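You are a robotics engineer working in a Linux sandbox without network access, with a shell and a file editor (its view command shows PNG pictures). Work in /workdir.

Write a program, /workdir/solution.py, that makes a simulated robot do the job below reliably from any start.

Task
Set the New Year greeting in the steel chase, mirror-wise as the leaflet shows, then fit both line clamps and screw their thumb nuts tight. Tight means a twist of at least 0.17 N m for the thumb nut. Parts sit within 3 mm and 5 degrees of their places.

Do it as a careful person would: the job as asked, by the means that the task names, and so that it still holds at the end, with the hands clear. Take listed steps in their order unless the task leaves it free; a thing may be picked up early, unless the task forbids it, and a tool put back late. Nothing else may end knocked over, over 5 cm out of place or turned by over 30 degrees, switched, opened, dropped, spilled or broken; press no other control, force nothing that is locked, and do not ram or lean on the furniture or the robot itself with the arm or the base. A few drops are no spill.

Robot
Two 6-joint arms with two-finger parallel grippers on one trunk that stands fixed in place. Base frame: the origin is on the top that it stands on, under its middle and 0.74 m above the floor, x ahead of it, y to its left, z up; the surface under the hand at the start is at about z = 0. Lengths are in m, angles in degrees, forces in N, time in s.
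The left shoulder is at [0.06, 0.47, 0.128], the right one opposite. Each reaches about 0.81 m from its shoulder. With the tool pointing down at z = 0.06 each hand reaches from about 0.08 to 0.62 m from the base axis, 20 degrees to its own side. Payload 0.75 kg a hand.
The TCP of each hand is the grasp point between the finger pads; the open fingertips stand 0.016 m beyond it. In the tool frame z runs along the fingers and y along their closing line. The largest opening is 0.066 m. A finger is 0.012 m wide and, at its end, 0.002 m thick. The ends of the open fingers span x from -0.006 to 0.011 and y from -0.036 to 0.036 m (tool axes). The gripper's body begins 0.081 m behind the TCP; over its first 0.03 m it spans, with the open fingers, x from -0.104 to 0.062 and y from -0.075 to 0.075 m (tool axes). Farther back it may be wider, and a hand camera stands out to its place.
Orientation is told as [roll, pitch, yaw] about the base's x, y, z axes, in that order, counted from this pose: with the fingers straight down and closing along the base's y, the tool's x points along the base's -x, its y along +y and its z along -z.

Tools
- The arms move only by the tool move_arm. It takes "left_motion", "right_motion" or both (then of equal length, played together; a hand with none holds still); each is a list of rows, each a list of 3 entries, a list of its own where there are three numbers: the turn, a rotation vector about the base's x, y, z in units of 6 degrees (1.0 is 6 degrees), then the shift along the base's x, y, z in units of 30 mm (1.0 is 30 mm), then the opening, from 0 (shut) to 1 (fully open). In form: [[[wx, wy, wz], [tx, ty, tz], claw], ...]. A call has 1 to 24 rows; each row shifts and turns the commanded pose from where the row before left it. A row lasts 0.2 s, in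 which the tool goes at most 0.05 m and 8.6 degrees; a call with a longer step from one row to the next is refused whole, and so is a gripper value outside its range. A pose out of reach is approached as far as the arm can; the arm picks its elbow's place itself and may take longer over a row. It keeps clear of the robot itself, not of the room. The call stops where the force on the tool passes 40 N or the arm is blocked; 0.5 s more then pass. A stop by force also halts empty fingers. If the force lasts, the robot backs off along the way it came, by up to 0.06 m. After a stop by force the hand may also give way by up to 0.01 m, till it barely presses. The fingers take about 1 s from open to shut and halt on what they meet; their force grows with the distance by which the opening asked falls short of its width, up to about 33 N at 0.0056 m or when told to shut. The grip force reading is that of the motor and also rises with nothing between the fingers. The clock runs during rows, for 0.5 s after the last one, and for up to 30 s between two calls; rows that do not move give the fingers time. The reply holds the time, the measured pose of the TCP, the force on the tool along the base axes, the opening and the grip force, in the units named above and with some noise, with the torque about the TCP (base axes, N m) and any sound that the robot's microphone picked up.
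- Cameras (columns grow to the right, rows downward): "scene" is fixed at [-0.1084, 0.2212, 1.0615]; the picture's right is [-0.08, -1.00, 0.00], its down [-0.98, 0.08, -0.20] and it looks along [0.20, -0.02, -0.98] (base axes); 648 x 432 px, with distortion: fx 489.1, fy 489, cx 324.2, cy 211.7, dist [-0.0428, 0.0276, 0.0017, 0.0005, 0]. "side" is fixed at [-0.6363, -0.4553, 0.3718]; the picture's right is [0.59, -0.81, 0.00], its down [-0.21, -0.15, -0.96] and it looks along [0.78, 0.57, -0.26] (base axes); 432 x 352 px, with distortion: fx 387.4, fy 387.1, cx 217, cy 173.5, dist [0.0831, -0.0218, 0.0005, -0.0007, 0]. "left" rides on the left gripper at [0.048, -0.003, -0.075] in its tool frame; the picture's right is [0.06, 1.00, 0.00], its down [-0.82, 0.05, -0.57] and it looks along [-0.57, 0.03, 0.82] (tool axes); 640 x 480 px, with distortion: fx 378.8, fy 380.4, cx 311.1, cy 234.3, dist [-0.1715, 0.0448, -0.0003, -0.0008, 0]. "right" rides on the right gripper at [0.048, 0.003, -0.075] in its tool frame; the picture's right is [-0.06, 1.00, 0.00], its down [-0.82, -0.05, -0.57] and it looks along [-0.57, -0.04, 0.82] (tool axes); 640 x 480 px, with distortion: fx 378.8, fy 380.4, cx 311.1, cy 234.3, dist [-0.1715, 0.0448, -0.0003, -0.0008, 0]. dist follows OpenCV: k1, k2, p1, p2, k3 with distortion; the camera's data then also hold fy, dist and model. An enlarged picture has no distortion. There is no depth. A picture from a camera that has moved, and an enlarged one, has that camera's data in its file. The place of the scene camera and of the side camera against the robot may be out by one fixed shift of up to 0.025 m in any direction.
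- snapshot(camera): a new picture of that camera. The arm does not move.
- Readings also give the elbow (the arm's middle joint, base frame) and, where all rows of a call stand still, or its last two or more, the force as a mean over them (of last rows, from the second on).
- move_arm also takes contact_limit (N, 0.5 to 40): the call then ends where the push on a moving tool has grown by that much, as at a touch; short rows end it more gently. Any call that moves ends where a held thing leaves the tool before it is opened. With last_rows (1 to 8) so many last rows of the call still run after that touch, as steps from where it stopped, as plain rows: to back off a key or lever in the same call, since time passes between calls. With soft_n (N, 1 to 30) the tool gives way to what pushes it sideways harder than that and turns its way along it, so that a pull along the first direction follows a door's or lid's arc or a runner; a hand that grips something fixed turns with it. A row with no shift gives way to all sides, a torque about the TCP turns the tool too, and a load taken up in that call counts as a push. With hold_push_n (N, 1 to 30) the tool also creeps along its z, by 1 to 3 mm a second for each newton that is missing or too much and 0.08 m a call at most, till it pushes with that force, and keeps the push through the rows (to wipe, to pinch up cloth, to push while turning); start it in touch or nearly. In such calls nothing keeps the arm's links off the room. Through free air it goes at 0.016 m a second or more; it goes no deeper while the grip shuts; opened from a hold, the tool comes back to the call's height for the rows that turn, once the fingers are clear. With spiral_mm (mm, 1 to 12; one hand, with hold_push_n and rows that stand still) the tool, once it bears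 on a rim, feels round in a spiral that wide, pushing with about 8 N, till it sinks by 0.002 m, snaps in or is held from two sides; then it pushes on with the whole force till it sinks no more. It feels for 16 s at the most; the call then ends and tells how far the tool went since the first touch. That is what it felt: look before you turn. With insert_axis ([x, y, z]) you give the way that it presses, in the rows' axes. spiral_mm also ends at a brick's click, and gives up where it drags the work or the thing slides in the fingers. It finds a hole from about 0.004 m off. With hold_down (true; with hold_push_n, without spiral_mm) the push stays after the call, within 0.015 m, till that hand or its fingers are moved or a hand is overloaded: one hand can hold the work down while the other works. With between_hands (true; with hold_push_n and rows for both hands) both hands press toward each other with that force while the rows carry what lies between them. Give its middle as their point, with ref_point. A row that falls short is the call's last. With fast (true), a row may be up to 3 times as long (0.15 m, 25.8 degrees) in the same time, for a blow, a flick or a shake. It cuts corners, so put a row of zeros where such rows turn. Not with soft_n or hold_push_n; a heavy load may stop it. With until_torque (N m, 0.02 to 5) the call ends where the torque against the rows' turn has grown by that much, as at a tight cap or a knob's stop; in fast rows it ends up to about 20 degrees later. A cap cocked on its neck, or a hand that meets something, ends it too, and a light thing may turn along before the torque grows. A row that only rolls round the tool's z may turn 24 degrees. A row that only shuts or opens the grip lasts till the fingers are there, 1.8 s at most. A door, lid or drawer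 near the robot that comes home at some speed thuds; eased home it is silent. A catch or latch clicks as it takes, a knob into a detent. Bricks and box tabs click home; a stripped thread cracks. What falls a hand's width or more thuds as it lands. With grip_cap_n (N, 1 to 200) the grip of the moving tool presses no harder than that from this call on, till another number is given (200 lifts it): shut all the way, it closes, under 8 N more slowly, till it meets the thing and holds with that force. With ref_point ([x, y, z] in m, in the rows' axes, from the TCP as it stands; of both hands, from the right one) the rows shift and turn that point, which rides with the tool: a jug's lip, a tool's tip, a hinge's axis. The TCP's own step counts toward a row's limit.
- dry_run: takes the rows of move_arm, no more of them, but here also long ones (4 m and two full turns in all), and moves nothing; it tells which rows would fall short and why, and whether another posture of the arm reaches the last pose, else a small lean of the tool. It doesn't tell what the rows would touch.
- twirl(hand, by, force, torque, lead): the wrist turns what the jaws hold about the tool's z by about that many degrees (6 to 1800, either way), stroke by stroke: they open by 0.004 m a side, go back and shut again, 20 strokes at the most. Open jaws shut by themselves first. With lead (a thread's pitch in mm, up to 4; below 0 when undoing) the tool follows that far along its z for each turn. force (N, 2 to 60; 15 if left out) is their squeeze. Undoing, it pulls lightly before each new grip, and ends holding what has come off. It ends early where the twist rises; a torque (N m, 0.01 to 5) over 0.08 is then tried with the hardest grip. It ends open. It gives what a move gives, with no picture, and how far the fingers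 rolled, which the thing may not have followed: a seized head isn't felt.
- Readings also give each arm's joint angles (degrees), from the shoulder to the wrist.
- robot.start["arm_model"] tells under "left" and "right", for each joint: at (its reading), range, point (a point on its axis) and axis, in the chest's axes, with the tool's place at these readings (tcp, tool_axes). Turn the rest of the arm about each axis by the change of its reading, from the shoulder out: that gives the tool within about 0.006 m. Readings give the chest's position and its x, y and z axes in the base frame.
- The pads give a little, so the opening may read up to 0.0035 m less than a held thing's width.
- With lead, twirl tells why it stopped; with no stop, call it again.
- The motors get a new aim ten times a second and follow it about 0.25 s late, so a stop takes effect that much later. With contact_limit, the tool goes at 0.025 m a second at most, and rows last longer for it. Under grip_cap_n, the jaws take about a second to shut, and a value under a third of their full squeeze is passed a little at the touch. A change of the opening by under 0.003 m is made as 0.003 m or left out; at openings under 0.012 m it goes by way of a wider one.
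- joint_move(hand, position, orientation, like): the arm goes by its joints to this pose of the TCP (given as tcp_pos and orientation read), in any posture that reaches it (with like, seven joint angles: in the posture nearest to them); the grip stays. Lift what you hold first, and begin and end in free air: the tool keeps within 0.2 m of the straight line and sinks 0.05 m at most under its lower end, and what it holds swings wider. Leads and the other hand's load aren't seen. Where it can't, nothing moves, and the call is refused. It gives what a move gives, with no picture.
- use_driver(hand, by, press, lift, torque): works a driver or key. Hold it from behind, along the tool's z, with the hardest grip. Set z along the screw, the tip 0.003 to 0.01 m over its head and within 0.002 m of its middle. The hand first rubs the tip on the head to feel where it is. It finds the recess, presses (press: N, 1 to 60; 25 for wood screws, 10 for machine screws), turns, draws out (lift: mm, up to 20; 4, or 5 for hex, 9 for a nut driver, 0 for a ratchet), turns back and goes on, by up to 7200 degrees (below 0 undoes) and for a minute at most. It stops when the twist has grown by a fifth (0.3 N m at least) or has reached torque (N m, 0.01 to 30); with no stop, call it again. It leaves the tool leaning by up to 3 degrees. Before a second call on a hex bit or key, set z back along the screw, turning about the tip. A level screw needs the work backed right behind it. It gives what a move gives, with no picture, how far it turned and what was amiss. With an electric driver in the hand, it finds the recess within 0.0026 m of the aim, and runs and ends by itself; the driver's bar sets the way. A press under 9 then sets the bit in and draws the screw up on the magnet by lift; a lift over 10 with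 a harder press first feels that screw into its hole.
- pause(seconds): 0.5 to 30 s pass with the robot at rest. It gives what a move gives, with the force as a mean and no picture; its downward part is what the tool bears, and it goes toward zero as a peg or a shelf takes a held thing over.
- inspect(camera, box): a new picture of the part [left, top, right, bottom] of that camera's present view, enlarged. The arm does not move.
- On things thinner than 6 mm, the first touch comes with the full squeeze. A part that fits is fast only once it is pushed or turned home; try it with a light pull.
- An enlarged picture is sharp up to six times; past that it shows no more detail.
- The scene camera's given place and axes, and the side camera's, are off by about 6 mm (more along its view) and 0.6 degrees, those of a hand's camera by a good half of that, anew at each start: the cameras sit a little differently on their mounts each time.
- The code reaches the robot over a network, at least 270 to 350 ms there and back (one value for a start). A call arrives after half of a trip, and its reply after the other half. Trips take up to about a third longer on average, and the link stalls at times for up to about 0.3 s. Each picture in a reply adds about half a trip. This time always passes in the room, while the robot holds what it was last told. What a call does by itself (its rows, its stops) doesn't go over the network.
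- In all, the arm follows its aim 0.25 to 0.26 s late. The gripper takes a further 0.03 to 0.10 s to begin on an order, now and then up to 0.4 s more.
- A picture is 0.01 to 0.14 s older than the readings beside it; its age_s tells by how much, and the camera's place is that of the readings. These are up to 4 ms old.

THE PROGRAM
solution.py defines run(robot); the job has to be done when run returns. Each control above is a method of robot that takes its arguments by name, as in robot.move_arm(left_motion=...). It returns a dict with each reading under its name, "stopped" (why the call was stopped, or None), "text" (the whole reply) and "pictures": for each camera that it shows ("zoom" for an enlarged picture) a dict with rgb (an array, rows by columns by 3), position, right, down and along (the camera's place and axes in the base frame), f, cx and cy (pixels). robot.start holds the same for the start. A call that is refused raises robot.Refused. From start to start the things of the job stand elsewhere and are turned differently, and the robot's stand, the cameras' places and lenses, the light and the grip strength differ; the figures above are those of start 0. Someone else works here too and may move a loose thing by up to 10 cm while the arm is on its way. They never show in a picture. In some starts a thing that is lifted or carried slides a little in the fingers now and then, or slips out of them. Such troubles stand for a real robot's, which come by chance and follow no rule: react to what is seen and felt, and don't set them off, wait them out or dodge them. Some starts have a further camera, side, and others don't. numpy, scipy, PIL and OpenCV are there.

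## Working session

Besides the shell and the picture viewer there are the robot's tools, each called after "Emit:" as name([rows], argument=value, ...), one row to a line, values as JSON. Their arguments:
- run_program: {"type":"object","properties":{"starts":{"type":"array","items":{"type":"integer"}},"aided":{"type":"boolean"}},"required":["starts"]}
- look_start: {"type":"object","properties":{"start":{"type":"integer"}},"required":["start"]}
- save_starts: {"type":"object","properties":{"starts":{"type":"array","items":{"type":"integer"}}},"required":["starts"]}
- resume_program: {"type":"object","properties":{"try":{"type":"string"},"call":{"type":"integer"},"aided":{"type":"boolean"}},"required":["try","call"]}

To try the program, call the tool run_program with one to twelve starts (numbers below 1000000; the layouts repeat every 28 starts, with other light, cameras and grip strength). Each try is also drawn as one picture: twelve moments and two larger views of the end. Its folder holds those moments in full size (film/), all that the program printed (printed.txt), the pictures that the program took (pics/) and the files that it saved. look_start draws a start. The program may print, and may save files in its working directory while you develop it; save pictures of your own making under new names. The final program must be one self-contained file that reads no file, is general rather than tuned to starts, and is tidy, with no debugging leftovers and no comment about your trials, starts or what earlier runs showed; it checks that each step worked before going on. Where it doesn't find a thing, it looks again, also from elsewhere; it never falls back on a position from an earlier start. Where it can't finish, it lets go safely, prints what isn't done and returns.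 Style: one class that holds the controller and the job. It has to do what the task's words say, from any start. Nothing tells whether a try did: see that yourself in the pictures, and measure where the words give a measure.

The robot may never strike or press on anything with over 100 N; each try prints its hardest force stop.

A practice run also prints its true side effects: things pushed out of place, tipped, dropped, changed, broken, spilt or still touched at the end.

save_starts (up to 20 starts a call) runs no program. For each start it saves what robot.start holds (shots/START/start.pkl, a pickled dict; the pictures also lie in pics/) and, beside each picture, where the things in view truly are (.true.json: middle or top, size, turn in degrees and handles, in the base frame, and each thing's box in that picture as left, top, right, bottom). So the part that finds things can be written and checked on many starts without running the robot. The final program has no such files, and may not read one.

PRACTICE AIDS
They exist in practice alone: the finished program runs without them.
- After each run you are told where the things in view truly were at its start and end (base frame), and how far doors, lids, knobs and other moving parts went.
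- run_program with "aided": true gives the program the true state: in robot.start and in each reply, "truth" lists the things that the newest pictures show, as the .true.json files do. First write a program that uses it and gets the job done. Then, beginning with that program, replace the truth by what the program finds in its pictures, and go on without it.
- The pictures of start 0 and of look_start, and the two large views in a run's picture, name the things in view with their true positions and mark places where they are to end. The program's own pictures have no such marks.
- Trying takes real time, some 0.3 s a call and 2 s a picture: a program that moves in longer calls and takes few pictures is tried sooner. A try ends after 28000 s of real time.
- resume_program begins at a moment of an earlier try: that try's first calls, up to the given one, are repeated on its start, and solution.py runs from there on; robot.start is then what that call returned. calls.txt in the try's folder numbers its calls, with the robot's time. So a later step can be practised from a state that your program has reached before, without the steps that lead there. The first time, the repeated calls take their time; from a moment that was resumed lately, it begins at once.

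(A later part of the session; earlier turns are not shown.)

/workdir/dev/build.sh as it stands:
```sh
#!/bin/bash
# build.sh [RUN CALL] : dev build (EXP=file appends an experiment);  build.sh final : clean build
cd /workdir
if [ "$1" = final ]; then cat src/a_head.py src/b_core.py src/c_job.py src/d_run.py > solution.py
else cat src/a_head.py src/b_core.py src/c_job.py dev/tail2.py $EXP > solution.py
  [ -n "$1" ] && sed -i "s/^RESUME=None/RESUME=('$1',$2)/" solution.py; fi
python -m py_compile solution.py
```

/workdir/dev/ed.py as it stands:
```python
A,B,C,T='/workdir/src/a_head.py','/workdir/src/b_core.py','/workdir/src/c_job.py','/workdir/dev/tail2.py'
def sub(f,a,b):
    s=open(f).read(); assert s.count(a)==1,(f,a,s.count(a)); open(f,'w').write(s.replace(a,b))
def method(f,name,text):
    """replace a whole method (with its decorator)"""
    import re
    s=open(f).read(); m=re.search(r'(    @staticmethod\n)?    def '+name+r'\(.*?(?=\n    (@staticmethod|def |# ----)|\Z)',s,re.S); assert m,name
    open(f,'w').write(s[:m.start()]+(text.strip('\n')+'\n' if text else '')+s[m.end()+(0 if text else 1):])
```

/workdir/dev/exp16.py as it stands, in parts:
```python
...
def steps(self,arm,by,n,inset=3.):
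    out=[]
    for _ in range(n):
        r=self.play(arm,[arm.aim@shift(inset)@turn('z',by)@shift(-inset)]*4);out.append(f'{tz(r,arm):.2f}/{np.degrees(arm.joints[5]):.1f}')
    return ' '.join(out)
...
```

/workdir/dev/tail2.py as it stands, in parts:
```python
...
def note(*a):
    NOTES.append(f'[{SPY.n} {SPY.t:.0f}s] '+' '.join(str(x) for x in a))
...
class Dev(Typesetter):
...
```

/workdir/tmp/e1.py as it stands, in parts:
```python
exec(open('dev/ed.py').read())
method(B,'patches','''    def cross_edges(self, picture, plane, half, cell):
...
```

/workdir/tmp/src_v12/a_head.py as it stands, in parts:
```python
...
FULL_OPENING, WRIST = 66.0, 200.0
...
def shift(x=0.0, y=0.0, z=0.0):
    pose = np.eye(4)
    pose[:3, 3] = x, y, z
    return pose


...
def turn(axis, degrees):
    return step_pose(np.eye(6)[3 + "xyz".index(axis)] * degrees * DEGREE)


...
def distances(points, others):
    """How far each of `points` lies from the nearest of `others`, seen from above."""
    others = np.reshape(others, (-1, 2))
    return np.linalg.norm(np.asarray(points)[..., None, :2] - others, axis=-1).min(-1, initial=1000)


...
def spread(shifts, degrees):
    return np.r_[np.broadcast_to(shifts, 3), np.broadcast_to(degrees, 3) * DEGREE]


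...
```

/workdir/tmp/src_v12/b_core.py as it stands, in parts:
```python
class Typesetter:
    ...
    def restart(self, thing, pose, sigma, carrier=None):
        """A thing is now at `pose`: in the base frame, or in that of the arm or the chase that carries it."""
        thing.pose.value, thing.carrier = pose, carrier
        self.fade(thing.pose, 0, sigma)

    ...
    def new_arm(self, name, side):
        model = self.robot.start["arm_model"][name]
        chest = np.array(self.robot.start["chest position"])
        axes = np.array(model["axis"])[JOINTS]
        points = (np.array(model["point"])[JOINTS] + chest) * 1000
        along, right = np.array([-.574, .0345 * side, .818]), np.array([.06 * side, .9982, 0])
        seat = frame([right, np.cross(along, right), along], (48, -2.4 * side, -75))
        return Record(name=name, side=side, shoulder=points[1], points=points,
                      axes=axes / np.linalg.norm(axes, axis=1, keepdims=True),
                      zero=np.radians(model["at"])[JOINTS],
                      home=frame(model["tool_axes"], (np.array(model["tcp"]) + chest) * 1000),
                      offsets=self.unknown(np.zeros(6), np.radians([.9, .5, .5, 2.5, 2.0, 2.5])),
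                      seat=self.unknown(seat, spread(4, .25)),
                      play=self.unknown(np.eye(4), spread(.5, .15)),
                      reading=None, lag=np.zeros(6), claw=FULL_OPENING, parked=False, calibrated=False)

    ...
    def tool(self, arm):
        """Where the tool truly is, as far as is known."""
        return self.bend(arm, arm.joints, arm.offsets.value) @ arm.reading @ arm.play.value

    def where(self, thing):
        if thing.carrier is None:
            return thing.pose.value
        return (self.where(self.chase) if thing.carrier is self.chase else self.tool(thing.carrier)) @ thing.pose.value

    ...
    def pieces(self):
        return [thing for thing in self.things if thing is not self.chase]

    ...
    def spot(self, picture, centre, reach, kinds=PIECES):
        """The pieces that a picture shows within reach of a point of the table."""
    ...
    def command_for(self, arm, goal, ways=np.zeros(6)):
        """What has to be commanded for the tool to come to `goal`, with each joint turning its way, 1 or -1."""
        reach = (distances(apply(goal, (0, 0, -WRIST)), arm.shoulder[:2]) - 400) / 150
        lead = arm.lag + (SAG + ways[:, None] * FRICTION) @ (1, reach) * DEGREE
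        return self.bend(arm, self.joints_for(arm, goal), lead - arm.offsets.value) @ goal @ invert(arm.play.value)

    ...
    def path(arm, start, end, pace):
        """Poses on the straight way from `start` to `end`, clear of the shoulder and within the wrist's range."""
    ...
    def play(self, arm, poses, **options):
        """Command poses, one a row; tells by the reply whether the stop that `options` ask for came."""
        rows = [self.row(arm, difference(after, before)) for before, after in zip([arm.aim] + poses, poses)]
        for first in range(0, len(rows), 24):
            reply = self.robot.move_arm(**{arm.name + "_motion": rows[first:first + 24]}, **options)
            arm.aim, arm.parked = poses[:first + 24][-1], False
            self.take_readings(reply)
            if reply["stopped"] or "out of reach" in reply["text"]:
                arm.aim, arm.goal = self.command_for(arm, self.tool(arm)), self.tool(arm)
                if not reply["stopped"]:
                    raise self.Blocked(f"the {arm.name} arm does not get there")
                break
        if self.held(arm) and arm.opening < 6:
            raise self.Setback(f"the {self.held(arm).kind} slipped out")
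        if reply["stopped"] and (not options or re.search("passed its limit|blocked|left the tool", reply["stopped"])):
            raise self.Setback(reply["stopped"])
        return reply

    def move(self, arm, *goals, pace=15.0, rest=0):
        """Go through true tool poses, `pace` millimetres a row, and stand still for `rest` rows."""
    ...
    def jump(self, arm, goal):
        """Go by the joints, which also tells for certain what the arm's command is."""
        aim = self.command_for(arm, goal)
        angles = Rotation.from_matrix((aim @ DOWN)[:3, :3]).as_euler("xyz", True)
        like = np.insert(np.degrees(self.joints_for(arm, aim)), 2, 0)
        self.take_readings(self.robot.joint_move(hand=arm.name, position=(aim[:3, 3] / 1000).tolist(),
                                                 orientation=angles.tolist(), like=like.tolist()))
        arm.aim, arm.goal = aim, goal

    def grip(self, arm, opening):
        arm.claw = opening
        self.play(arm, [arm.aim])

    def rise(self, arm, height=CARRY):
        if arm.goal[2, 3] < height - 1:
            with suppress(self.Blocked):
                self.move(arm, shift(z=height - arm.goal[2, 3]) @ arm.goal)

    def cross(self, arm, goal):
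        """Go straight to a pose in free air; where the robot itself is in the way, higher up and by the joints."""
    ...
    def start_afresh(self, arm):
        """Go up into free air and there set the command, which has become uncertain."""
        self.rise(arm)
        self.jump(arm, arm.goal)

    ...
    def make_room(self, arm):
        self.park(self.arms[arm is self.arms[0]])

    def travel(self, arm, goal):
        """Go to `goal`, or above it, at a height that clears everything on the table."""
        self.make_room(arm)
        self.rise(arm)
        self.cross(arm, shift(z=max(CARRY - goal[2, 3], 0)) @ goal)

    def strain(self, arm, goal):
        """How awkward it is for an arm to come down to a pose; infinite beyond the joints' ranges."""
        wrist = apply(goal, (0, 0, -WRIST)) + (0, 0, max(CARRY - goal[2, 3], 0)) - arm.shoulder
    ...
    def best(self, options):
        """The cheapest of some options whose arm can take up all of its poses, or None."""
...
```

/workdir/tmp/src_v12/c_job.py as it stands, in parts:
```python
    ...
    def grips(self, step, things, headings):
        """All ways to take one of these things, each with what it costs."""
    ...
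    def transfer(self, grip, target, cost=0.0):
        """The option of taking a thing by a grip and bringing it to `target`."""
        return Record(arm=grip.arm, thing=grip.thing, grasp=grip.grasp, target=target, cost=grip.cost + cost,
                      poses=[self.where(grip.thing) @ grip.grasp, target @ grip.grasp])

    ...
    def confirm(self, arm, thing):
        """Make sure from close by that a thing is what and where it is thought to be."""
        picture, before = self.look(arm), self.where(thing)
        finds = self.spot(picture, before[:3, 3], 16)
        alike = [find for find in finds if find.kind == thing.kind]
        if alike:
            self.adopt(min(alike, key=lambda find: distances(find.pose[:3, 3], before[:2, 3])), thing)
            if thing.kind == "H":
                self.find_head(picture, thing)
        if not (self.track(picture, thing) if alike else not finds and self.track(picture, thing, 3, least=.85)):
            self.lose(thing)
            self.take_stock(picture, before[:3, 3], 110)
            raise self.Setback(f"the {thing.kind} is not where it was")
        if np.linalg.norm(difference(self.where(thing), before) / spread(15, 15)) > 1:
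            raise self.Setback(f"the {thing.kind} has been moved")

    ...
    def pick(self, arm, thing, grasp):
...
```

```bash
cd /workdir && cat > tmp/lag.py <<'E'
import pickle,sys,numpy as np,glob,types
sys.path.insert(0,'/workdir'); import solution
np.set_printoptions(precision=2,suppress=True,linewidth=200)
class U(pickle.Unpickler):
    def find_class(s,m,n):
        try: return super().find_class(m,n)
        except Exception: return getattr(solution,n)
import io
for run in sys.argv[1:]:
    D=pickle.load(open(f'runs/{run}/log.pkl','rb'));L=D['log']
    stops=[k for k in L if isinstance(L[k][2],dict) and L[k][2].get('stopped')]
    print(run,[(k,L[k][2]['stopped'][17:45]) for k in stops if 'torque' not in L[k][2]['stopped']])
    for k,s in D['saves'].items():
        s=U(io.BytesIO(s)).load()
        if k<520: print(k,*[np.degrees(a.lag) for a in s['arms']])
E
python tmp/lag.py 048_start1082; python - <<'E'
import pickle
L=pickle.load(open('/workdir/runs/048_start1082/log.pkl','rb'))['log'];print(L[401][2]['stopped'])
E
```

```text
048_start1082 [(277, '(right hand): the held thing'), (401, '(left hand): it sank and bea'), (494, '(left hand): it sank and bea')]
76 [0. 0. 0. 0. 0. 0.] [0. 0. 0. 0. 0. 0.]
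100 [0. 0. 0. 0. 0. 0.] [ 0.04 -0.11 -0.15 -0.29  0.1   0.21]
124 [-0.06  0.27 -0.31  0.03  0.06 -0.15] [ 0.04 -0.11 -0.15 -0.29  0.1   0.21]
146 [-0.05  0.37 -0.41 -0.02  0.15  0.03] [ 0.04 -0.11 -0.15 -0.29  0.1   0.21]
171 [-0.05  0.37 -0.41 -0.02  0.15  0.03] [-0.03  0.22 -0.53  0.08  0.2  -0.12]
195 [ 0.13 -0.02 -0.12 -0.04  0.05  0.28] [-0.03  0.22 -0.53  0.08  0.2  -0.12]
218 [ 0.14 -0.14 -0.16 -0.18  0.24  0.21] [-0.03  0.22 -0.53  0.08  0.2  -0.12]
241 [ 0.24 -0.39  0.39  0.   -0.33  0.36] [-0.03  0.22 -0.53  0.08  0.2  -0.12]
266 [ 0.24 -0.39  0.39  0.   -0.33  0.36] [-0.05  0.   -0.11  0.2   0.21 -0.2 ]
277 [ 0.24 -0.39  0.39  0.   -0.33  0.36] [-0.18 -0.51  0.6   0.19 -0.33 -0.27]
311 [ 0.24 -0.39  0.39  0.   -0.33  0.36] [-0.24 -0.49  0.57  0.54 -0.47 -0.34]
335 [ 0.24 -0.39  0.39  0.   -0.33  0.36] [-0.36 -0.91  1.12  0.57 -0.75 -0.52]
358 [ 0.24 -0.39  0.39  0.   -0.33  0.36] [-0.23 -0.5   0.45  0.62 -0.24 -0.59]
382 [-0.01 -0.32 -0.17 -0.05  0.16 -0.09] [-0.23 -0.5   0.45  0.62 -0.24 -0.59]
405 [-0.01 -0.62 -0.32  0.06  0.48 -0.11] [-0.23 -0.5   0.45  0.62 -0.24 -0.59]
420 [ 0.7  -1.09 -1.72 -1.22  1.72  1.45] [-0.23 -0.5   0.45  0.62 -0.24 -0.59]
434 [ 0.79 -0.92 -1.72 -1.3   1.72  1.58] [-0.23 -0.5   0.45  0.62 -0.24 -0.59]
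448 [ 0.7  -1.09 -1.48 -1.2   1.72  1.43] [-0.23 -0.5   0.45  0.62 -0.24 -0.59]
473 [ 0.7  -1.09 -1.48 -1.2   1.72  1.43] [ 0.39  0.62 -1.42 -0.85  1.31  0.19]
498 [-0.07  0.17 -0.61 -0.09  0.24  0.07] [ 0.39  0.62 -1.42 -0.85  1.31  0.19]
stopped in row 2 (left hand): it sank and bears again, or is held from two sides; the commanded pose is now the measured one
```

```bash
cd /workdir && python - <<'E'
exec(open('dev/ed.py').read())
sub(B,"reading=None, lag=np.zeros(6), claw=FULL_OPENING, parked=False, calibrated=False)","reading=None, lag=np.zeros(6), claw=FULL_OPENING, parked=False, calibrated=False, halted=False)")
sub(B,"                arm.aim, arm.goal = self.command_for(arm, self.tool(arm)), self.tool(arm)\n","                arm.aim, arm.goal, arm.halted = self.command_for(arm, self.tool(arm)), self.tool(arm), True\n")
sub(B,"        arm.aim, arm.goal = aim, goal\n","        arm.aim, arm.goal, arm.halted = aim, goal, False\n")
sub(B,"""        self.make_room(arm)
        self.rise(arm)
        self.cross(""","""        self.make_room(arm)
        self.rise(arm)
        if arm.halted:
            with suppress(self.robot.Refused):
                self.start_afresh(arm)
        self.cross(""")
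E
awk 'length>120 {print FILENAME": "FNR}' src/*.py
cat > dev/exp21.py <<'E'
# sabotage: after one step, a type that has been set is lifted and dropped, unknown to the program; nuts are only started
LIMIT=30
_put_in=Dev.put_in
DONE=[]
def put_in(self,step):
    _put_in(self,step)
    seed=int(abs(self.robot.start['pictures']['scene']['f'])*1000)%100000
    rng=np.random.default_rng(seed)
    k=rng.choice([2,4,5,6,9,11,12,14])
    if step is self.steps[k] and not DONE:
        DONE.append(1)
        victim=self.steps[12 if k==14 else k]; thing=victim.thing; old=thing.pose.value.copy()
        o=self.best(self.transfer(g,self.where(thing)) for g in self.grips(victim,[thing],(0,180)))
        self.pick(o.arm,thing,o.grasp)
        up=shift(z=rng.uniform(12,25))@o.arm.goal
        self.move(o.arm,up)
        self.move(o.arm,shift(*rng.uniform(-6,6,2))@up@turn('y',rng.uniform(-20,20))@turn('z',rng.uniform(-30,30)))
        self.restart(thing,old,spread(.5,.5),self.chase)
        self.grip(o.arm,33);note('DROP',victim.kind,k)
        self.move(o.arm,shift(z=25)@o.arm.goal)
        for s in self.steps:
            if s.before is victim: s.tried=True
Dev.put_in=put_in
Dev.screw_nut=lambda self,nut:None
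E
EXP=dev/exp21.py dev/build.sh
```

```text
(no output)
```

Emit:
run_program(starts=[1092,1093,1094,1095,1096,1097], aided=true)

```text
start 1092: the program ran to its end; ended at 1121 s after 873 calls; force stops 0; side effects: none; picture: runs/049_start1092/film.png
truly, at the start (base frame, m): steel type chase middle [0.193, 0.018, 0.015], turned -101.0 degrees; blank spacer middle [0.129, -0.194, 0.017], turned -100.0 degrees; letter h type middle [0.18, 0.332, 0.019], turned -84.0 degrees; letter a type middle [0.086, 0.27, 0.019], turned -84.0 degrees; letter p type middle [0.08, -0.186, 0.019], turned -100.0 degrees; letter p type middle [0.031, 0.317, 0.019], turned -84.0 degrees; letter y type middle [0.141, 0.223, 0.019], turned -84.0 degrees; blank spacer middle [0.041, 0.213, 0.017], turned -84.0 degrees; line clamp middle [0.188, 0.258, 0.013], turned -84.0 degrees; star type middle [0.071, -0.237, 0.019], turned -100.0 degrees; figure two type middle [0.12, -0.246, 0.019], turned -100.0 degrees; figure nought type middle [0.013, -0.28, 0.019], turned -100.0 degrees; figure two type middle [0.036, 0.265, 0.019], turned -84.0 degrees; figure seven type middle [0.031, -0.177, 0.019], turned -100.0 degrees; star type middle [0.08, 0.322, 0.019], turned -84.0 degrees; line clamp middle [0.174, -0.23, 0.013], turned -100.0 degrees
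truly, at the end (base frame, m): steel type chase middle [0.193, 0.018, 0.015], turned -101.0 degrees; blank spacer middle [0.204, -0.031, 0.018], turned -101.0 degrees; letter h type middle [0.207, -0.018, 0.02], turned -101.0 degrees; letter a type middle [0.211, -0.001, 0.02], turned -101.0 degrees; letter p type middle [0.214, 0.015, 0.02], turned -101.0 degrees; letter p type middle [0.217, 0.029, 0.02], turned -101.0 degrees; letter y type middle [0.22, 0.044, 0.02], turned -101.0 degrees; blank spacer middle [0.222, 0.057, 0.018], turned -101.0 degrees; line clamp middle [0.228, 0.086, 0.014], turned 78.0 degrees; star type middle [0.165, -0.015, 0.02], turned -101.0 degrees; figure two type middle [0.169, 0.003, 0.02], turned -101.0 degrees; figure nought type middle [0.171, 0.017, 0.02], turned -100.0 degrees; figure two type middle [0.174, 0.031, 0.02], turned -101.0 degrees; figure seven type middle [0.177, 0.044, 0.02], turned -101.0 degrees; star type middle [0.18, 0.061, 0.02], turned -101.0 degrees; line clamp middle [0.158, -0.049, 0.014], turned -101.0 degrees
The greeting is set, both clamps are fitted and both nuts are tight.
worst [1.4 1.  0. ]
cpu 98 setbacks 4 ['241:the Y is not where it was', '345:the left arm does not get there']

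start 1093: the program ran to its end; ended at 2536 s after 1769 calls; force stops 0; side effects: none; picture: runs/049_start1093/film.png
truly, at the start (base frame, m): steel type chase middle [0.221, -0.006, 0.015], turned -119.0 degrees; blank spacer middle [0.211, -0.186, 0.017], turned -86.0 degrees; letter h type middle [0.177, 0.324, 0.019], turned -66.0 degrees; letter a type middle [0.107, 0.235, 0.019], turned -66.0 degrees; letter p type middle [0.161, -0.19, 0.019], turned -86.0 degrees; letter p type middle [0.04, 0.262, 0.019], turned -66.0 degrees; letter y type middle [0.174, 0.208, 0.019], turned -66.0 degrees; blank spacer middle [0.083, 0.167, 0.017], turned -66.0 degrees; line clamp middle [0.207, 0.255, 0.013], turned -66.0 degrees; star type middle [0.165, -0.242, 0.019], turned -86.0 degrees; figure two type middle [0.214, -0.238, 0.019], turned -86.0 degrees; figure nought type middle [0.119, -0.297, 0.019], turned -86.0 degrees; figure two type middle [0.061, 0.215, 0.019], turned -66.0 degrees; figure seven type middle [0.111, -0.193, 0.019], turned -86.0 degrees; star type middle [0.086, 0.283, 0.019], turned -66.0 degrees; line clamp middle [0.262, -0.21, 0.013], turned -86.0 degrees
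truly, at the end (base frame, m): steel type chase middle [0.222, -0.006, 0.015], turned -120.0 degrees; blank spacer middle [0.217, -0.057, 0.018], turned -119.0 degrees; letter h type middle [0.224, -0.045, 0.02], turned -119.0 degrees; letter a type middle [0.232, -0.03, 0.02], turned -119.0 degrees; letter p type middle [0.212, -0.185, 0.019], turned -119.0 degrees; letter p type middle [0.11, 0.234, 0.019], turned -51.0 degrees; letter y type middle [0.175, 0.205, 0.019], turned -119.0 degrees; blank spacer middle [0.264, 0.024, 0.018], turned -120.0 degrees; line clamp middle [0.208, 0.255, 0.013], turned -119.0 degrees; star type middle [0.185, -0.029, 0.02], turned -120.0 degrees; figure two type middle [0.207, 0.011, 0.02], turned -120.0 degrees; figure nought type middle [0.201, -0.001, 0.02], turned -120.0 degrees; figure two type middle [0.194, -0.013, 0.02], turned -120.0 degrees; figure seven type middle [0.214, 0.023, 0.02], turned -120.0 degrees; star type middle [0.223, 0.038, 0.02], turned -120.0 degrees; line clamp middle [0.167, -0.06, 0.014], turned -119.0 degrees
~~~~~^^^^^^^^^^^^^^^^
  File "solution.py", line 1716, in persist
    return action()
  File "solution.py", line 1857, in carry_out
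    if len(SETBACKS)>LIMIT: raise RuntimeError('too many setbacks')
                            ^^^^^^^^^^^^^^^^^^^^^^^^^^^^^^^^^^^^^^^
RuntimeError: too many setbacks

worst [210.6 179.  180. ]
cpu 249 setbacks 31 ['211:the P does not sit in its place', '237:the P does not go in', '253:the P is not where it was', '655:the P does not sit in its place', '672:the fingers do not get into place', '686:the fingers do not get into place', '897:the P does not sit in its place', '911:the fingers do not get into place']

start 1094: the program ran to its end; ended at 966 s after 762 calls; force stops 0; side effects: none; picture: runs/049_start1094/film.png
truly, at the start (base frame, m): steel type chase middle [0.212, -0.006, 0.015], turned -107.0 degrees; blank spacer middle [0.217, -0.206, 0.017], turned -97.0 degrees; letter h type middle [0.165, 0.337, 0.019], turned -60.0 degrees; letter a type middle [0.104, 0.242, 0.019], turned -60.0 degrees; letter p type middle [0.167, -0.2, 0.019], turned -97.0 degrees; letter p type middle [0.035, 0.262, 0.019], turned -60.0 degrees; letter y type middle [0.174, 0.222, 0.019], turned -60.0 degrees; blank spacer middle [0.087, 0.172, 0.017], turned -60.0 degrees; line clamp middle [0.202, 0.273, 0.013], turned -60.0 degrees; star type middle [0.161, -0.251, 0.019], turned -97.0 degrees; figure two type middle [0.21, -0.258, 0.019], turned -97.0 degrees; figure nought type middle [0.104, -0.296, 0.019], turned -97.0 degrees; figure two type middle [0.061, 0.217, 0.019], turned -60.0 degrees; figure seven type middle [0.118, -0.193, 0.019], turned -97.0 degrees; star type middle [0.078, 0.287, 0.019], turned -60.0 degrees; line clamp middle [0.263, -0.24, 0.013], turned -97.0 degrees
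truly, at the end (base frame, m): steel type chase middle [0.211, -0.01, 0.015], turned -107.0 degrees; blank spacer middle [0.218, -0.06, 0.018], turned -107.0 degrees; letter h type middle [0.222, -0.047, 0.02], turned -107.0 degrees; letter a type middle [0.227, -0.03, 0.02], turned -106.0 degrees; letter p type middle [0.236, 0.0, 0.02], turned -107.0 degrees; letter p type middle [0.231, -0.014, 0.02], turned -107.0 degrees; letter y type middle [0.24, 0.015, 0.02], turned -107.0 degrees; blank spacer middle [0.244, 0.027, 0.018], turned -107.0 degrees; line clamp middle [0.252, 0.055, 0.014], turned 73.0 degrees; star type middle [0.179, -0.041, 0.02], turned -107.0 degrees; figure two type middle [0.193, 0.005, 0.02], turned -107.0 degrees; figure nought type middle [0.189, -0.009, 0.02], turned -107.0 degrees; figure two type middle [0.185, -0.023, 0.02], turned -106.0 degrees; figure seven type middle [0.197, 0.017, 0.02], turned -107.0 degrees; star type middle [0.202, 0.035, 0.02], turned -107.0 degrees; line clamp middle [0.169, -0.074, 0.014], turned -106.0 degrees
The greeting is set, both clamps are fitted and both nuts are tight.
worst [1.4 1.  0. ]
cpu 86 setbacks 3 ['168:the P is not where it was', '383:the 2 is not where it was', '696:the nut does not sit on its stud']

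start 1095: the program ran to its end; ended at 946 s after 732 calls; force stops 0; side effects: none; picture: runs/049_start1095/film.png
truly, at the start (base frame, m): steel type chase middle [0.147, 0.036, 0.015], turned -85.0 degrees; blank spacer middle [0.101, -0.17, 0.017], turned -67.0 degrees; letter h type middle [0.268, 0.331, 0.019], turned -90.0 degrees; letter a type middle [0.168, 0.278, 0.019], turned -90.0 degrees; letter p type middle [0.054, -0.189, 0.019], turned -67.0 degrees; letter p type middle [0.118, 0.33, 0.019], turned -90.0 degrees; letter y type middle [0.219, 0.226, 0.019], turned -90.0 degrees; blank spacer middle [0.119, 0.226, 0.017], turned -90.0 degrees; line clamp middle [0.269, 0.256, 0.013], turned -90.0 degrees; star type middle [0.075, -0.237, 0.019], turned -67.0 degrees; figure two type middle [0.121, -0.218, 0.019], turned -67.0 degrees; figure nought type middle [0.049, -0.304, 0.019], turned -67.0 degrees; figure two type middle [0.118, 0.278, 0.019], turned -90.0 degrees; figure seven type middle [0.008, -0.208, 0.019], turned -67.0 degrees; star type middle [0.168, 0.33, 0.019], turned -90.0 degrees; line clamp middle [0.157, -0.176, 0.013], turned -67.0 degrees
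truly, at the end (base frame, m): steel type chase middle [0.147, 0.036, 0.015], turned -85.0 degrees; blank spacer middle [0.164, 0.082, 0.018], turned -85.0 degrees; letter h type middle [0.171, 0.006, 0.02], turned -85.0 degrees; letter a type middle [0.169, 0.023, 0.02], turned -85.0 degrees; letter p type middle [0.168, 0.039, 0.02], turned -85.0 degrees; letter p type middle [0.167, 0.053, 0.02], turned -85.0 degrees; letter y type middle [0.166, 0.069, 0.02], turned -85.0 degrees; blank spacer middle [0.172, -0.008, 0.018], turned -85.0 degrees; line clamp middle [0.162, 0.112, 0.014], turned 94.0 degrees; star type middle [0.129, -0.004, 0.02], turned -85.0 degrees; figure two type middle [0.128, 0.016, 0.02], turned -85.0 degrees; figure nought type middle [0.127, 0.029, 0.02], turned -85.0 degrees; figure two type middle [0.126, 0.043, 0.02], turned -85.0 degrees; figure seven type middle [0.125, 0.056, 0.02], turned -85.0 degrees; star type middle [0.123, 0.074, 0.02], turned -85.0 degrees; line clamp middle [0.132, -0.039, 0.014], turned -86.0 degrees
The greeting is set, both clamps are fitted and both nuts are tight.
worst [1.8 1.  0. ]
cpu 82 setbacks 1 ['390:the 2 is not where it was']

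start 1096: the program ran to its end; ended at 999 s after 759 calls; force stops 0; side effects: none; picture: runs/049_start1096/film.png
truly, at the start (base frame, m): steel type chase middle [0.237, 0.043, 0.015], turned -56.0 degrees; blank spacer middle [0.253, -0.158, 0.017], turned -65.0 degrees; letter h type middle [0.297, 0.351, 0.019], turned -78.0 degrees; letter a type middle [0.21, 0.279, 0.019], turned -78.0 degrees; letter p type middle [0.208, -0.179, 0.019], turned -65.0 degrees; letter p type middle [0.151, 0.319, 0.019], turned -78.0 degrees; letter y type middle [0.27, 0.239, 0.019], turned -78.0 degrees; blank spacer middle [0.173, 0.217, 0.017], turned -78.0 degrees; line clamp middle [0.313, 0.278, 0.013], turned -78.0 degrees; star type middle [0.23, -0.226, 0.019], turned -65.0 degrees; figure two type middle [0.275, -0.205, 0.019], turned -65.0 degrees; figure nought type middle [0.207, -0.294, 0.019], turned -65.0 degrees; figure two type middle [0.162, 0.268, 0.019], turned -78.0 degrees; figure seven type middle [0.163, -0.2, 0.019], turned -65.0 degrees; star type middle [0.199, 0.33, 0.019], turned -78.0 degrees; line clamp middle [0.31, -0.161, 0.013], turned -65.0 degrees
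truly, at the end (base frame, m): steel type chase middle [0.237, 0.042, 0.015], turned -56.0 degrees; blank spacer middle [0.23, 0.091, 0.018], turned 124.0 degrees; letter h type middle [0.273, 0.027, 0.02], turned -56.0 degrees; letter a type middle [0.263, 0.041, 0.02], turned -56.0 degrees; letter p type middle [0.246, 0.067, 0.02], turned -56.0 degrees; letter p type middle [0.254, 0.055, 0.02], turned -56.0 degrees; letter y type middle [0.238, 0.079, 0.02], turned -56.0 degrees; blank spacer middle [0.28, 0.016, 0.018], turned -56.0 degrees; line clamp middle [0.214, 0.116, 0.014], turned 123.0 degrees; star type middle [0.24, 0.0, 0.02], turned -56.0 degrees; figure two type middle [0.231, 0.015, 0.02], turned -56.0 degrees; figure nought type middle [0.223, 0.027, 0.02], turned -56.0 degrees; figure two type middle [0.215, 0.038, 0.02], turned -56.0 degrees; figure seven type middle [0.208, 0.049, 0.02], turned -56.0 degrees; star type middle [0.198, 0.064, 0.02], turned -56.0 degrees; line clamp middle [0.261, -0.03, 0.014], turned -56.0 degrees
The greeting is set, both clamps are fitted and both nuts are tight.
worst [  2. 180.   0.]
cpu 94 setbacks 3 ['424:the space is not where it was']

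start 1097: the program ran to its end; ended at 887 s after 739 calls; force stops 0; side effects: none; picture: runs/049_start1097/film.png
truly, at the start (base frame, m): steel type chase middle [0.283, 0.031, 0.015], turned -95.0 degrees; blank spacer middle [0.197, -0.192, 0.017], turned -104.0 degrees; letter h type middle [0.309, 0.386, 0.019], turned -59.0 degrees; letter a type middle [0.25, 0.29, 0.019], turned -59.0 degrees; letter p type middle [0.149, -0.18, 0.019], turned -104.0 degrees; letter p type middle [0.181, 0.309, 0.019], turned -59.0 degrees; letter y type middle [0.32, 0.271, 0.019], turned -59.0 degrees; blank spacer middle [0.234, 0.22, 0.017], turned -59.0 degrees; line clamp middle [0.348, 0.322, 0.013], turned -59.0 degrees; star type middle [0.136, -0.23, 0.019], turned -104.0 degrees; figure two type middle [0.184, -0.243, 0.019], turned -104.0 degrees; figure nought type middle [0.074, -0.268, 0.019], turned -104.0 degrees; figure two type middle [0.207, 0.264, 0.019], turned -59.0 degrees; figure seven type middle [0.1, -0.167, 0.019], turned -104.0 degrees; star type middle [0.223, 0.334, 0.019], turned -59.0 degrees; line clamp middle [0.239, -0.232, 0.013], turned -104.0 degrees
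truly, at the end (base frame, m): steel type chase middle [0.283, 0.031, 0.015], turned -95.0 degrees; blank spacer middle [0.299, -0.017, 0.018], turned -95.0 degrees; letter h type middle [0.301, -0.003, 0.02], turned -95.0 degrees; letter a type middle [0.302, 0.014, 0.02], turned -95.0 degrees; letter p type middle [0.305, 0.044, 0.02], turned -95.0 degrees; letter p type middle [0.304, 0.03, 0.02], turned -95.0 degrees; letter y type middle [0.307, 0.06, 0.02], turned -95.0 degrees; blank spacer middle [0.308, 0.073, 0.018], turned -95.0 degrees; line clamp middle [0.31, 0.103, 0.014], turned 85.0 degrees; star type middle [0.258, -0.004, 0.02], turned -95.0 degrees; figure two type middle [0.26, 0.014, 0.02], turned -95.0 degrees; figure nought type middle [0.261, 0.028, 0.02], turned -95.0 degrees; figure two type middle [0.263, 0.041, 0.02], turned -95.0 degrees; figure seven type middle [0.264, 0.055, 0.02], turned -95.0 degrees; star type middle [0.265, 0.072, 0.02], turned -95.0 degrees; line clamp middle [0.255, -0.04, 0.014], turned -95.0 degrees
The greeting is set, both clamps are fitted and both nuts are tight.
worst [1.7 0.  0. ]
cpu 80 setbacks 1 ['242:the Y is not where it was']
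```

```bash
cd /workdir && grep -E "DROP|SETBACK|STEP|PLACED P|LUMP|plan|arrive" runs/049_start1093/notes.txt | awk -F'[][ ]' '$2>=185 && $2<=330 || $2>=640 && $2<=920' | grep -v "arrive.*calls 1$" | cut -c1-140 | head -90
```

```text
[190 269s]   PLACED P [ 0.9  0.2 -0.  -0.   0.1 -0. ] chase [ 219.2   -6.  -118.5]
[191 269s]  plan left P cost 0.0 head -0 tilt 0 [245.1  -2.8]
[203 284s] DROP P 4
[204 285s] STEP 5 Y
[211 290s] SETBACK the P does not sit in its place
[211 290s]   PLACED P [13.6 -0.2 -0.5 -0.   0.  -2. ] chase [ 219.2   -6.3 -118.4]
[211 290s] STEP 4 P
[218 304s]   PLACED P [-1.4  0.1 -0.   0.1 -0.2 -0.6] chase [ 219.1   -6.4 -118.5]
[219 304s]  plan right P cost 0.0 head 180 tilt 0 [242.1  -8.2]
[237 334s] SETBACK the P does not go in
[246 346s] STEP 4 P
[253 352s] SETBACK the P is not where it was
[253 352s] STEP 3 P
[261 369s]  LUMP P [246.7  -0.5] [246.7   0.1  16.  -28.5] [27.  15.5] true P [248.   1.  21.] tilt 56
[262 369s]  plan right lump cost 2.9 head 90 tilt 0 [248.4   3.2] -> [ 159.9 -190.8    7. ] J [ 0. 71.  7.] [ 0. 48. -0.]
[269 384s] SETBACK the lump slipped out
[269 384s] STEP 3 P
[278 397s]  LUMP P [210.8  21.2] [211.7  22.8  16.  -82.5] [24.4 19.9] true P [215.  22.  22.] tilt 108
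[282 406s]  plan left lump cost 4.2 head -0 tilt 0 [212.2  19.3] -> [102.9 233.9   7. ] J [ -0.  66. -11.] [ 0. 46. 89.]
[298 432s]  LUMP P [102.9 233.9] [106.4 232.8   7.    9.4] [24.4 15.5] true P [110. 235.  16.] tilt 90
[309 451s]  plan left lump cost 2.4 head 180 tilt 35 [ 94.9 230.9] -> [ 99.2 226.9  19. ] J [-36.  61. -40.] [  56.   56. -140.]
[328 488s]  LUMP P [ 99.2 226.9] none true P [110. 234.  19.] tilt 0
[655 921s] SETBACK the P does not sit in its place
[655 921s]   PLACED P [-14.    0.4  -0.1  -0.2  -0.2   0. ] chase [ 218.8   -6.4 -118.6]
[656 923s] STEP 3 P
[660 930s]  plan left clamp cost 7.5 head 180 tilt 0 [274.   50.4]
[672 947s] SETBACK the fingers do not get into place
[672 947s]   arrive [-0.2  0.1 -1.8] calls 7
[673 948s] STEP 3 P
[674 948s]  plan left clamp cost 7.2 head 180 tilt 0 [274.4  51. ]
[686 962s] SETBACK the fingers do not get into place
[686 962s]   arrive [ 0.4  0.3 -1.5] calls 7
[687 964s] STEP 3 P
[688 964s]  plan left clamp cost 7.9 head 180 tilt 0 [274.3  51.1]
[704 989s]  plan left space cost 0.0 head -0 tilt 0 [260.   24.7]
[723 1023s]  plan right Y cost 1.4 head 180 tilt 0 [255.1  15.6]
[739 1046s]  plan right P cost 0.0 head -90 tilt 0 [243.7   1.8]
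[759 1074s]  plan right P cost 0.0 head 180 tilt 0 [ 162. -187.]
[780 1102s]   PLACED P [-0.3 -0.1 -0.  -0.  -0.1  0. ] chase [ 218.7   -6.4 -118.6]
[780 1102s] STEP 4 P
[785 1107s]   PLACED P [-0.3 -0.1 -0.  -0.  -0.2 -0.1] chase [ 218.6   -6.4 -118.6]
[786 1107s]  plan right P cost 0.0 head 180 tilt 0 [241.2  -8.5]
[807 1131s]   PLACED P [-0.   0.4 -0.  -0.1 -0.1  0.3] chase [ 218.7   -6.5 -118.6]
[807 1131s] STEP 5 Y
[812 1136s]   PLACED P [-0.   0.4 -0.1 -0.1 -0.1  0.4] chase [ 218.8   -6.6 -118.6]
[813 1136s]  plan right Y cost 0.6 head 180 tilt 0 [ 211.8 -184. ]
[835 1165s] STEP 6 space
[843 1178s]  plan left space cost 0.0 head -0 tilt 0 [170.1 206.8]
[864 1205s] STEP 13 clamp
[870 1210s]  plan left clamp cost 0.5 head 180 tilt 0 [202.3 252.6]
[892 1246s] STEP 15 nut
[897 1252s] SETBACK the P does not sit in its place
[897 1252s]   PLACED P [-13.1   0.4  -0.   -0.   -0.    0. ] chase [ 218.5   -6.3 -118.5]
[898 1254s] STEP 3 P
[899 1254s]  plan left clamp cost 7.5 head 180 tilt 0 [273.5  50.7]
[911 1268s] SETBACK the fingers do not get into place
[911 1268s]   arrive [ 0.2  0.7 -2.1] calls 7
[912 1270s] STEP 3 P
[913 1270s]  plan left clamp cost 8.0 head 180 tilt 0 [273.6  50.4]
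```

```bash
cd /workdir && python - <<'E'
exec(open('dev/ed.py').read())
sub(C,"""        finds = self.spot(picture, before[:3, 3], 16)
""","""        others = [self.where(other)[:2, 3] for other in self.pieces() if other is not thing]
        finds = [find for find in self.spot(picture, before[:3, 3], 16) if distances(find.pose[:3, 3], others) > 5]
""")
E
grep -n "def distances" -A6 src/a_head.py; grep -E "DROP|SETBACK|LUMP|TRUTH" runs/049_start1094/notes.txt | cut -c1-150; dev/n.sh 049_start1094 684 730 140 | grep -v "track chase" | head -40
```

```text
163:def distances(points, others):
164-    """How far each of `points` lies from the nearest of `others`, seen from above."""
165-    others = np.reshape(others, (-1, 2))
166-    return np.linalg.norm(np.asarray(points)[..., None, :2] - others, axis=-1).min(-1, initial=1000)
167-
168-
169-def hand_pose(heading, tilt, tip=TIP):
[168 229s] SETBACK the P is not where it was
[374 494s] DROP 2 11
[383 501s] SETBACK the 2 is not where it was
[394 527s]  LUMP 2 [175.4 -23.2] [177.6 -19.7  16.  -13.9] [28.7 14.7] true 2 [183. -24.  22.] tilt 54
[412 555s]  LUMP 2 [ 162.6 -196.9] [ 161.3 -195.7    7.   -23. ] [23.8 14.6] true 2 [ 165. -199.   16.] tilt 90
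[441 608s]  LUMP 2 [ 155.7 -188.4] none true 2 [ 166. -198.   19.] tilt 0
[696 906s] SETBACK the nut does not sit on its stud
[762 965s] TRUTH space:0.6/0/0 H:0.6/0/0 A:0.7/1/0 P:1.2/0/0 P:1.2/0/0 Y:1.4/0/0 space:0.8/0/0 star:1.4/0/0 7:0.7/0/0 2:1.4/0/0 0:0.8/0/0 2:0.5/1/0 st
[684 890s]    track nut  OK sh 0.90 vis 1.00 like 1.00 surp 1.2 [ 0.  -0.1  0.8  0.   0.1  0.4]
[685 891s]   arrive [ 0.3  0.4 -0. ] calls 1
[686 891s]    track nut  OK sh 0.92 vis 1.00 like 1.00 surp 2.4 [ 0.1 -0.1  1.1 -0.   0.1  0.3]
[687 893s]   picked [-0.7  0.  -0.4] op 23.4 N 32.8
[691 900s]    track nut held OK sh 0.97 vis 0.85 like 1.00 surp 1.7 [-0.3 -0.8  1.   0.5 -0.6  0. ]
[693 902s]    track nut held OK sh 1.00 vis 0.85 like 1.00 surp 0.7 [-0.2 -0.3  0.8  0.1 -0.3  0. ]
[694 904s]   above [ 86.6 -21.1  32.2  -0.1   0.1 123. ] err [ 0.6 -0.1 -0.8] F [-3.2 -1.2  4.5] op 23.4
[695 906s]   sunk/1 [ 84.6 -20.5  24.7   0.4   0.3 123. ] err [-1.3  0.5  1.2] F [-3.9 -0.6  8.1] op 23.4
[696 906s]    track nut held OK sh 0.83 vis 0.85 like 1.00 surp 0.8 [-0.2 -0.2  0.7  0.1 -0.  -0. ]
[696 906s] SETBACK the nut does not sit on its stud
[702 917s]   release [282.4 133.9   7.7  -0.1   0.1  -1.8] err [-0.3  0.   1.8] F [ 0.7 -2.7 19.5] op 23.2
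[704 920s] STEP 16 nut
[705 920s]  plan right nut cost 0.0 head 60 tilt 0 [ 250.1 -313.2]
[708 922s]    spot [ 250.1 -313.2] 16 nut:0.94@251,-313,7/-0
[708 922s]    track nut  OK sh 0.96 vis 1.00 like 1.00 surp 0.5 [-0.2 -0.3  0.8  0.   0.   0. ]
[710 925s]    track nut  OK sh 0.92 vis 1.00 like 1.00 surp 1.6 [-0.  -0.2  1.2 -0.   0.1  0. ]
[711 926s]   arrive [ 0.   1.2 -0.1] calls 1
[712 926s]    track nut  OK sh 0.96 vis 1.00 like 1.00 surp 2.1 [-0.1 -0.   1.  -0.   0.  -0.1]
[713 928s]   picked [-0.2  0.  -0.5] op 23.4 N 32.9
[717 935s]    track nut held OK sh 0.97 vis 0.85 like 1.00 surp 1.3 [-0.2 -0.7  0.9  0.3 -0.4  0. ]
[719 937s]    track nut held OK sh 0.99 vis 0.85 like 1.00 surp 0.7 [-0.2 -0.3  0.7  0.  -0.1  0. ]
[720 939s]   above [ 86.1 -19.9  32.    0.1  -0.2 123. ] err [ 0.1  1.  -1. ] F [0.8 0.1 3.7] op 23.4
[721 941s]   sunk/1 [ 85.1 -20.9  25.2   0.3  -0.2 122.9] err [-0.9  0.1  1.7] F [-3.   1.2 11.5] op 23.4
[722 941s]    track nut held OK sh 0.77 vis 0.85 like 1.00 surp 0.9 [-0.1 -0.1  0.6  0.   0.1 -0. ]
```

```bash
cd /workdir && sed -i 's/k=rng.choice(\[2,4,5,6,9,11,12,14\])/k=rng.choice([14,4,3,14,4,12,6,14])/' dev/exp21.py && EXP=dev/exp21.py dev/build.sh && rm -rf runs/046_*/pics
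```

```text
(no output)
```

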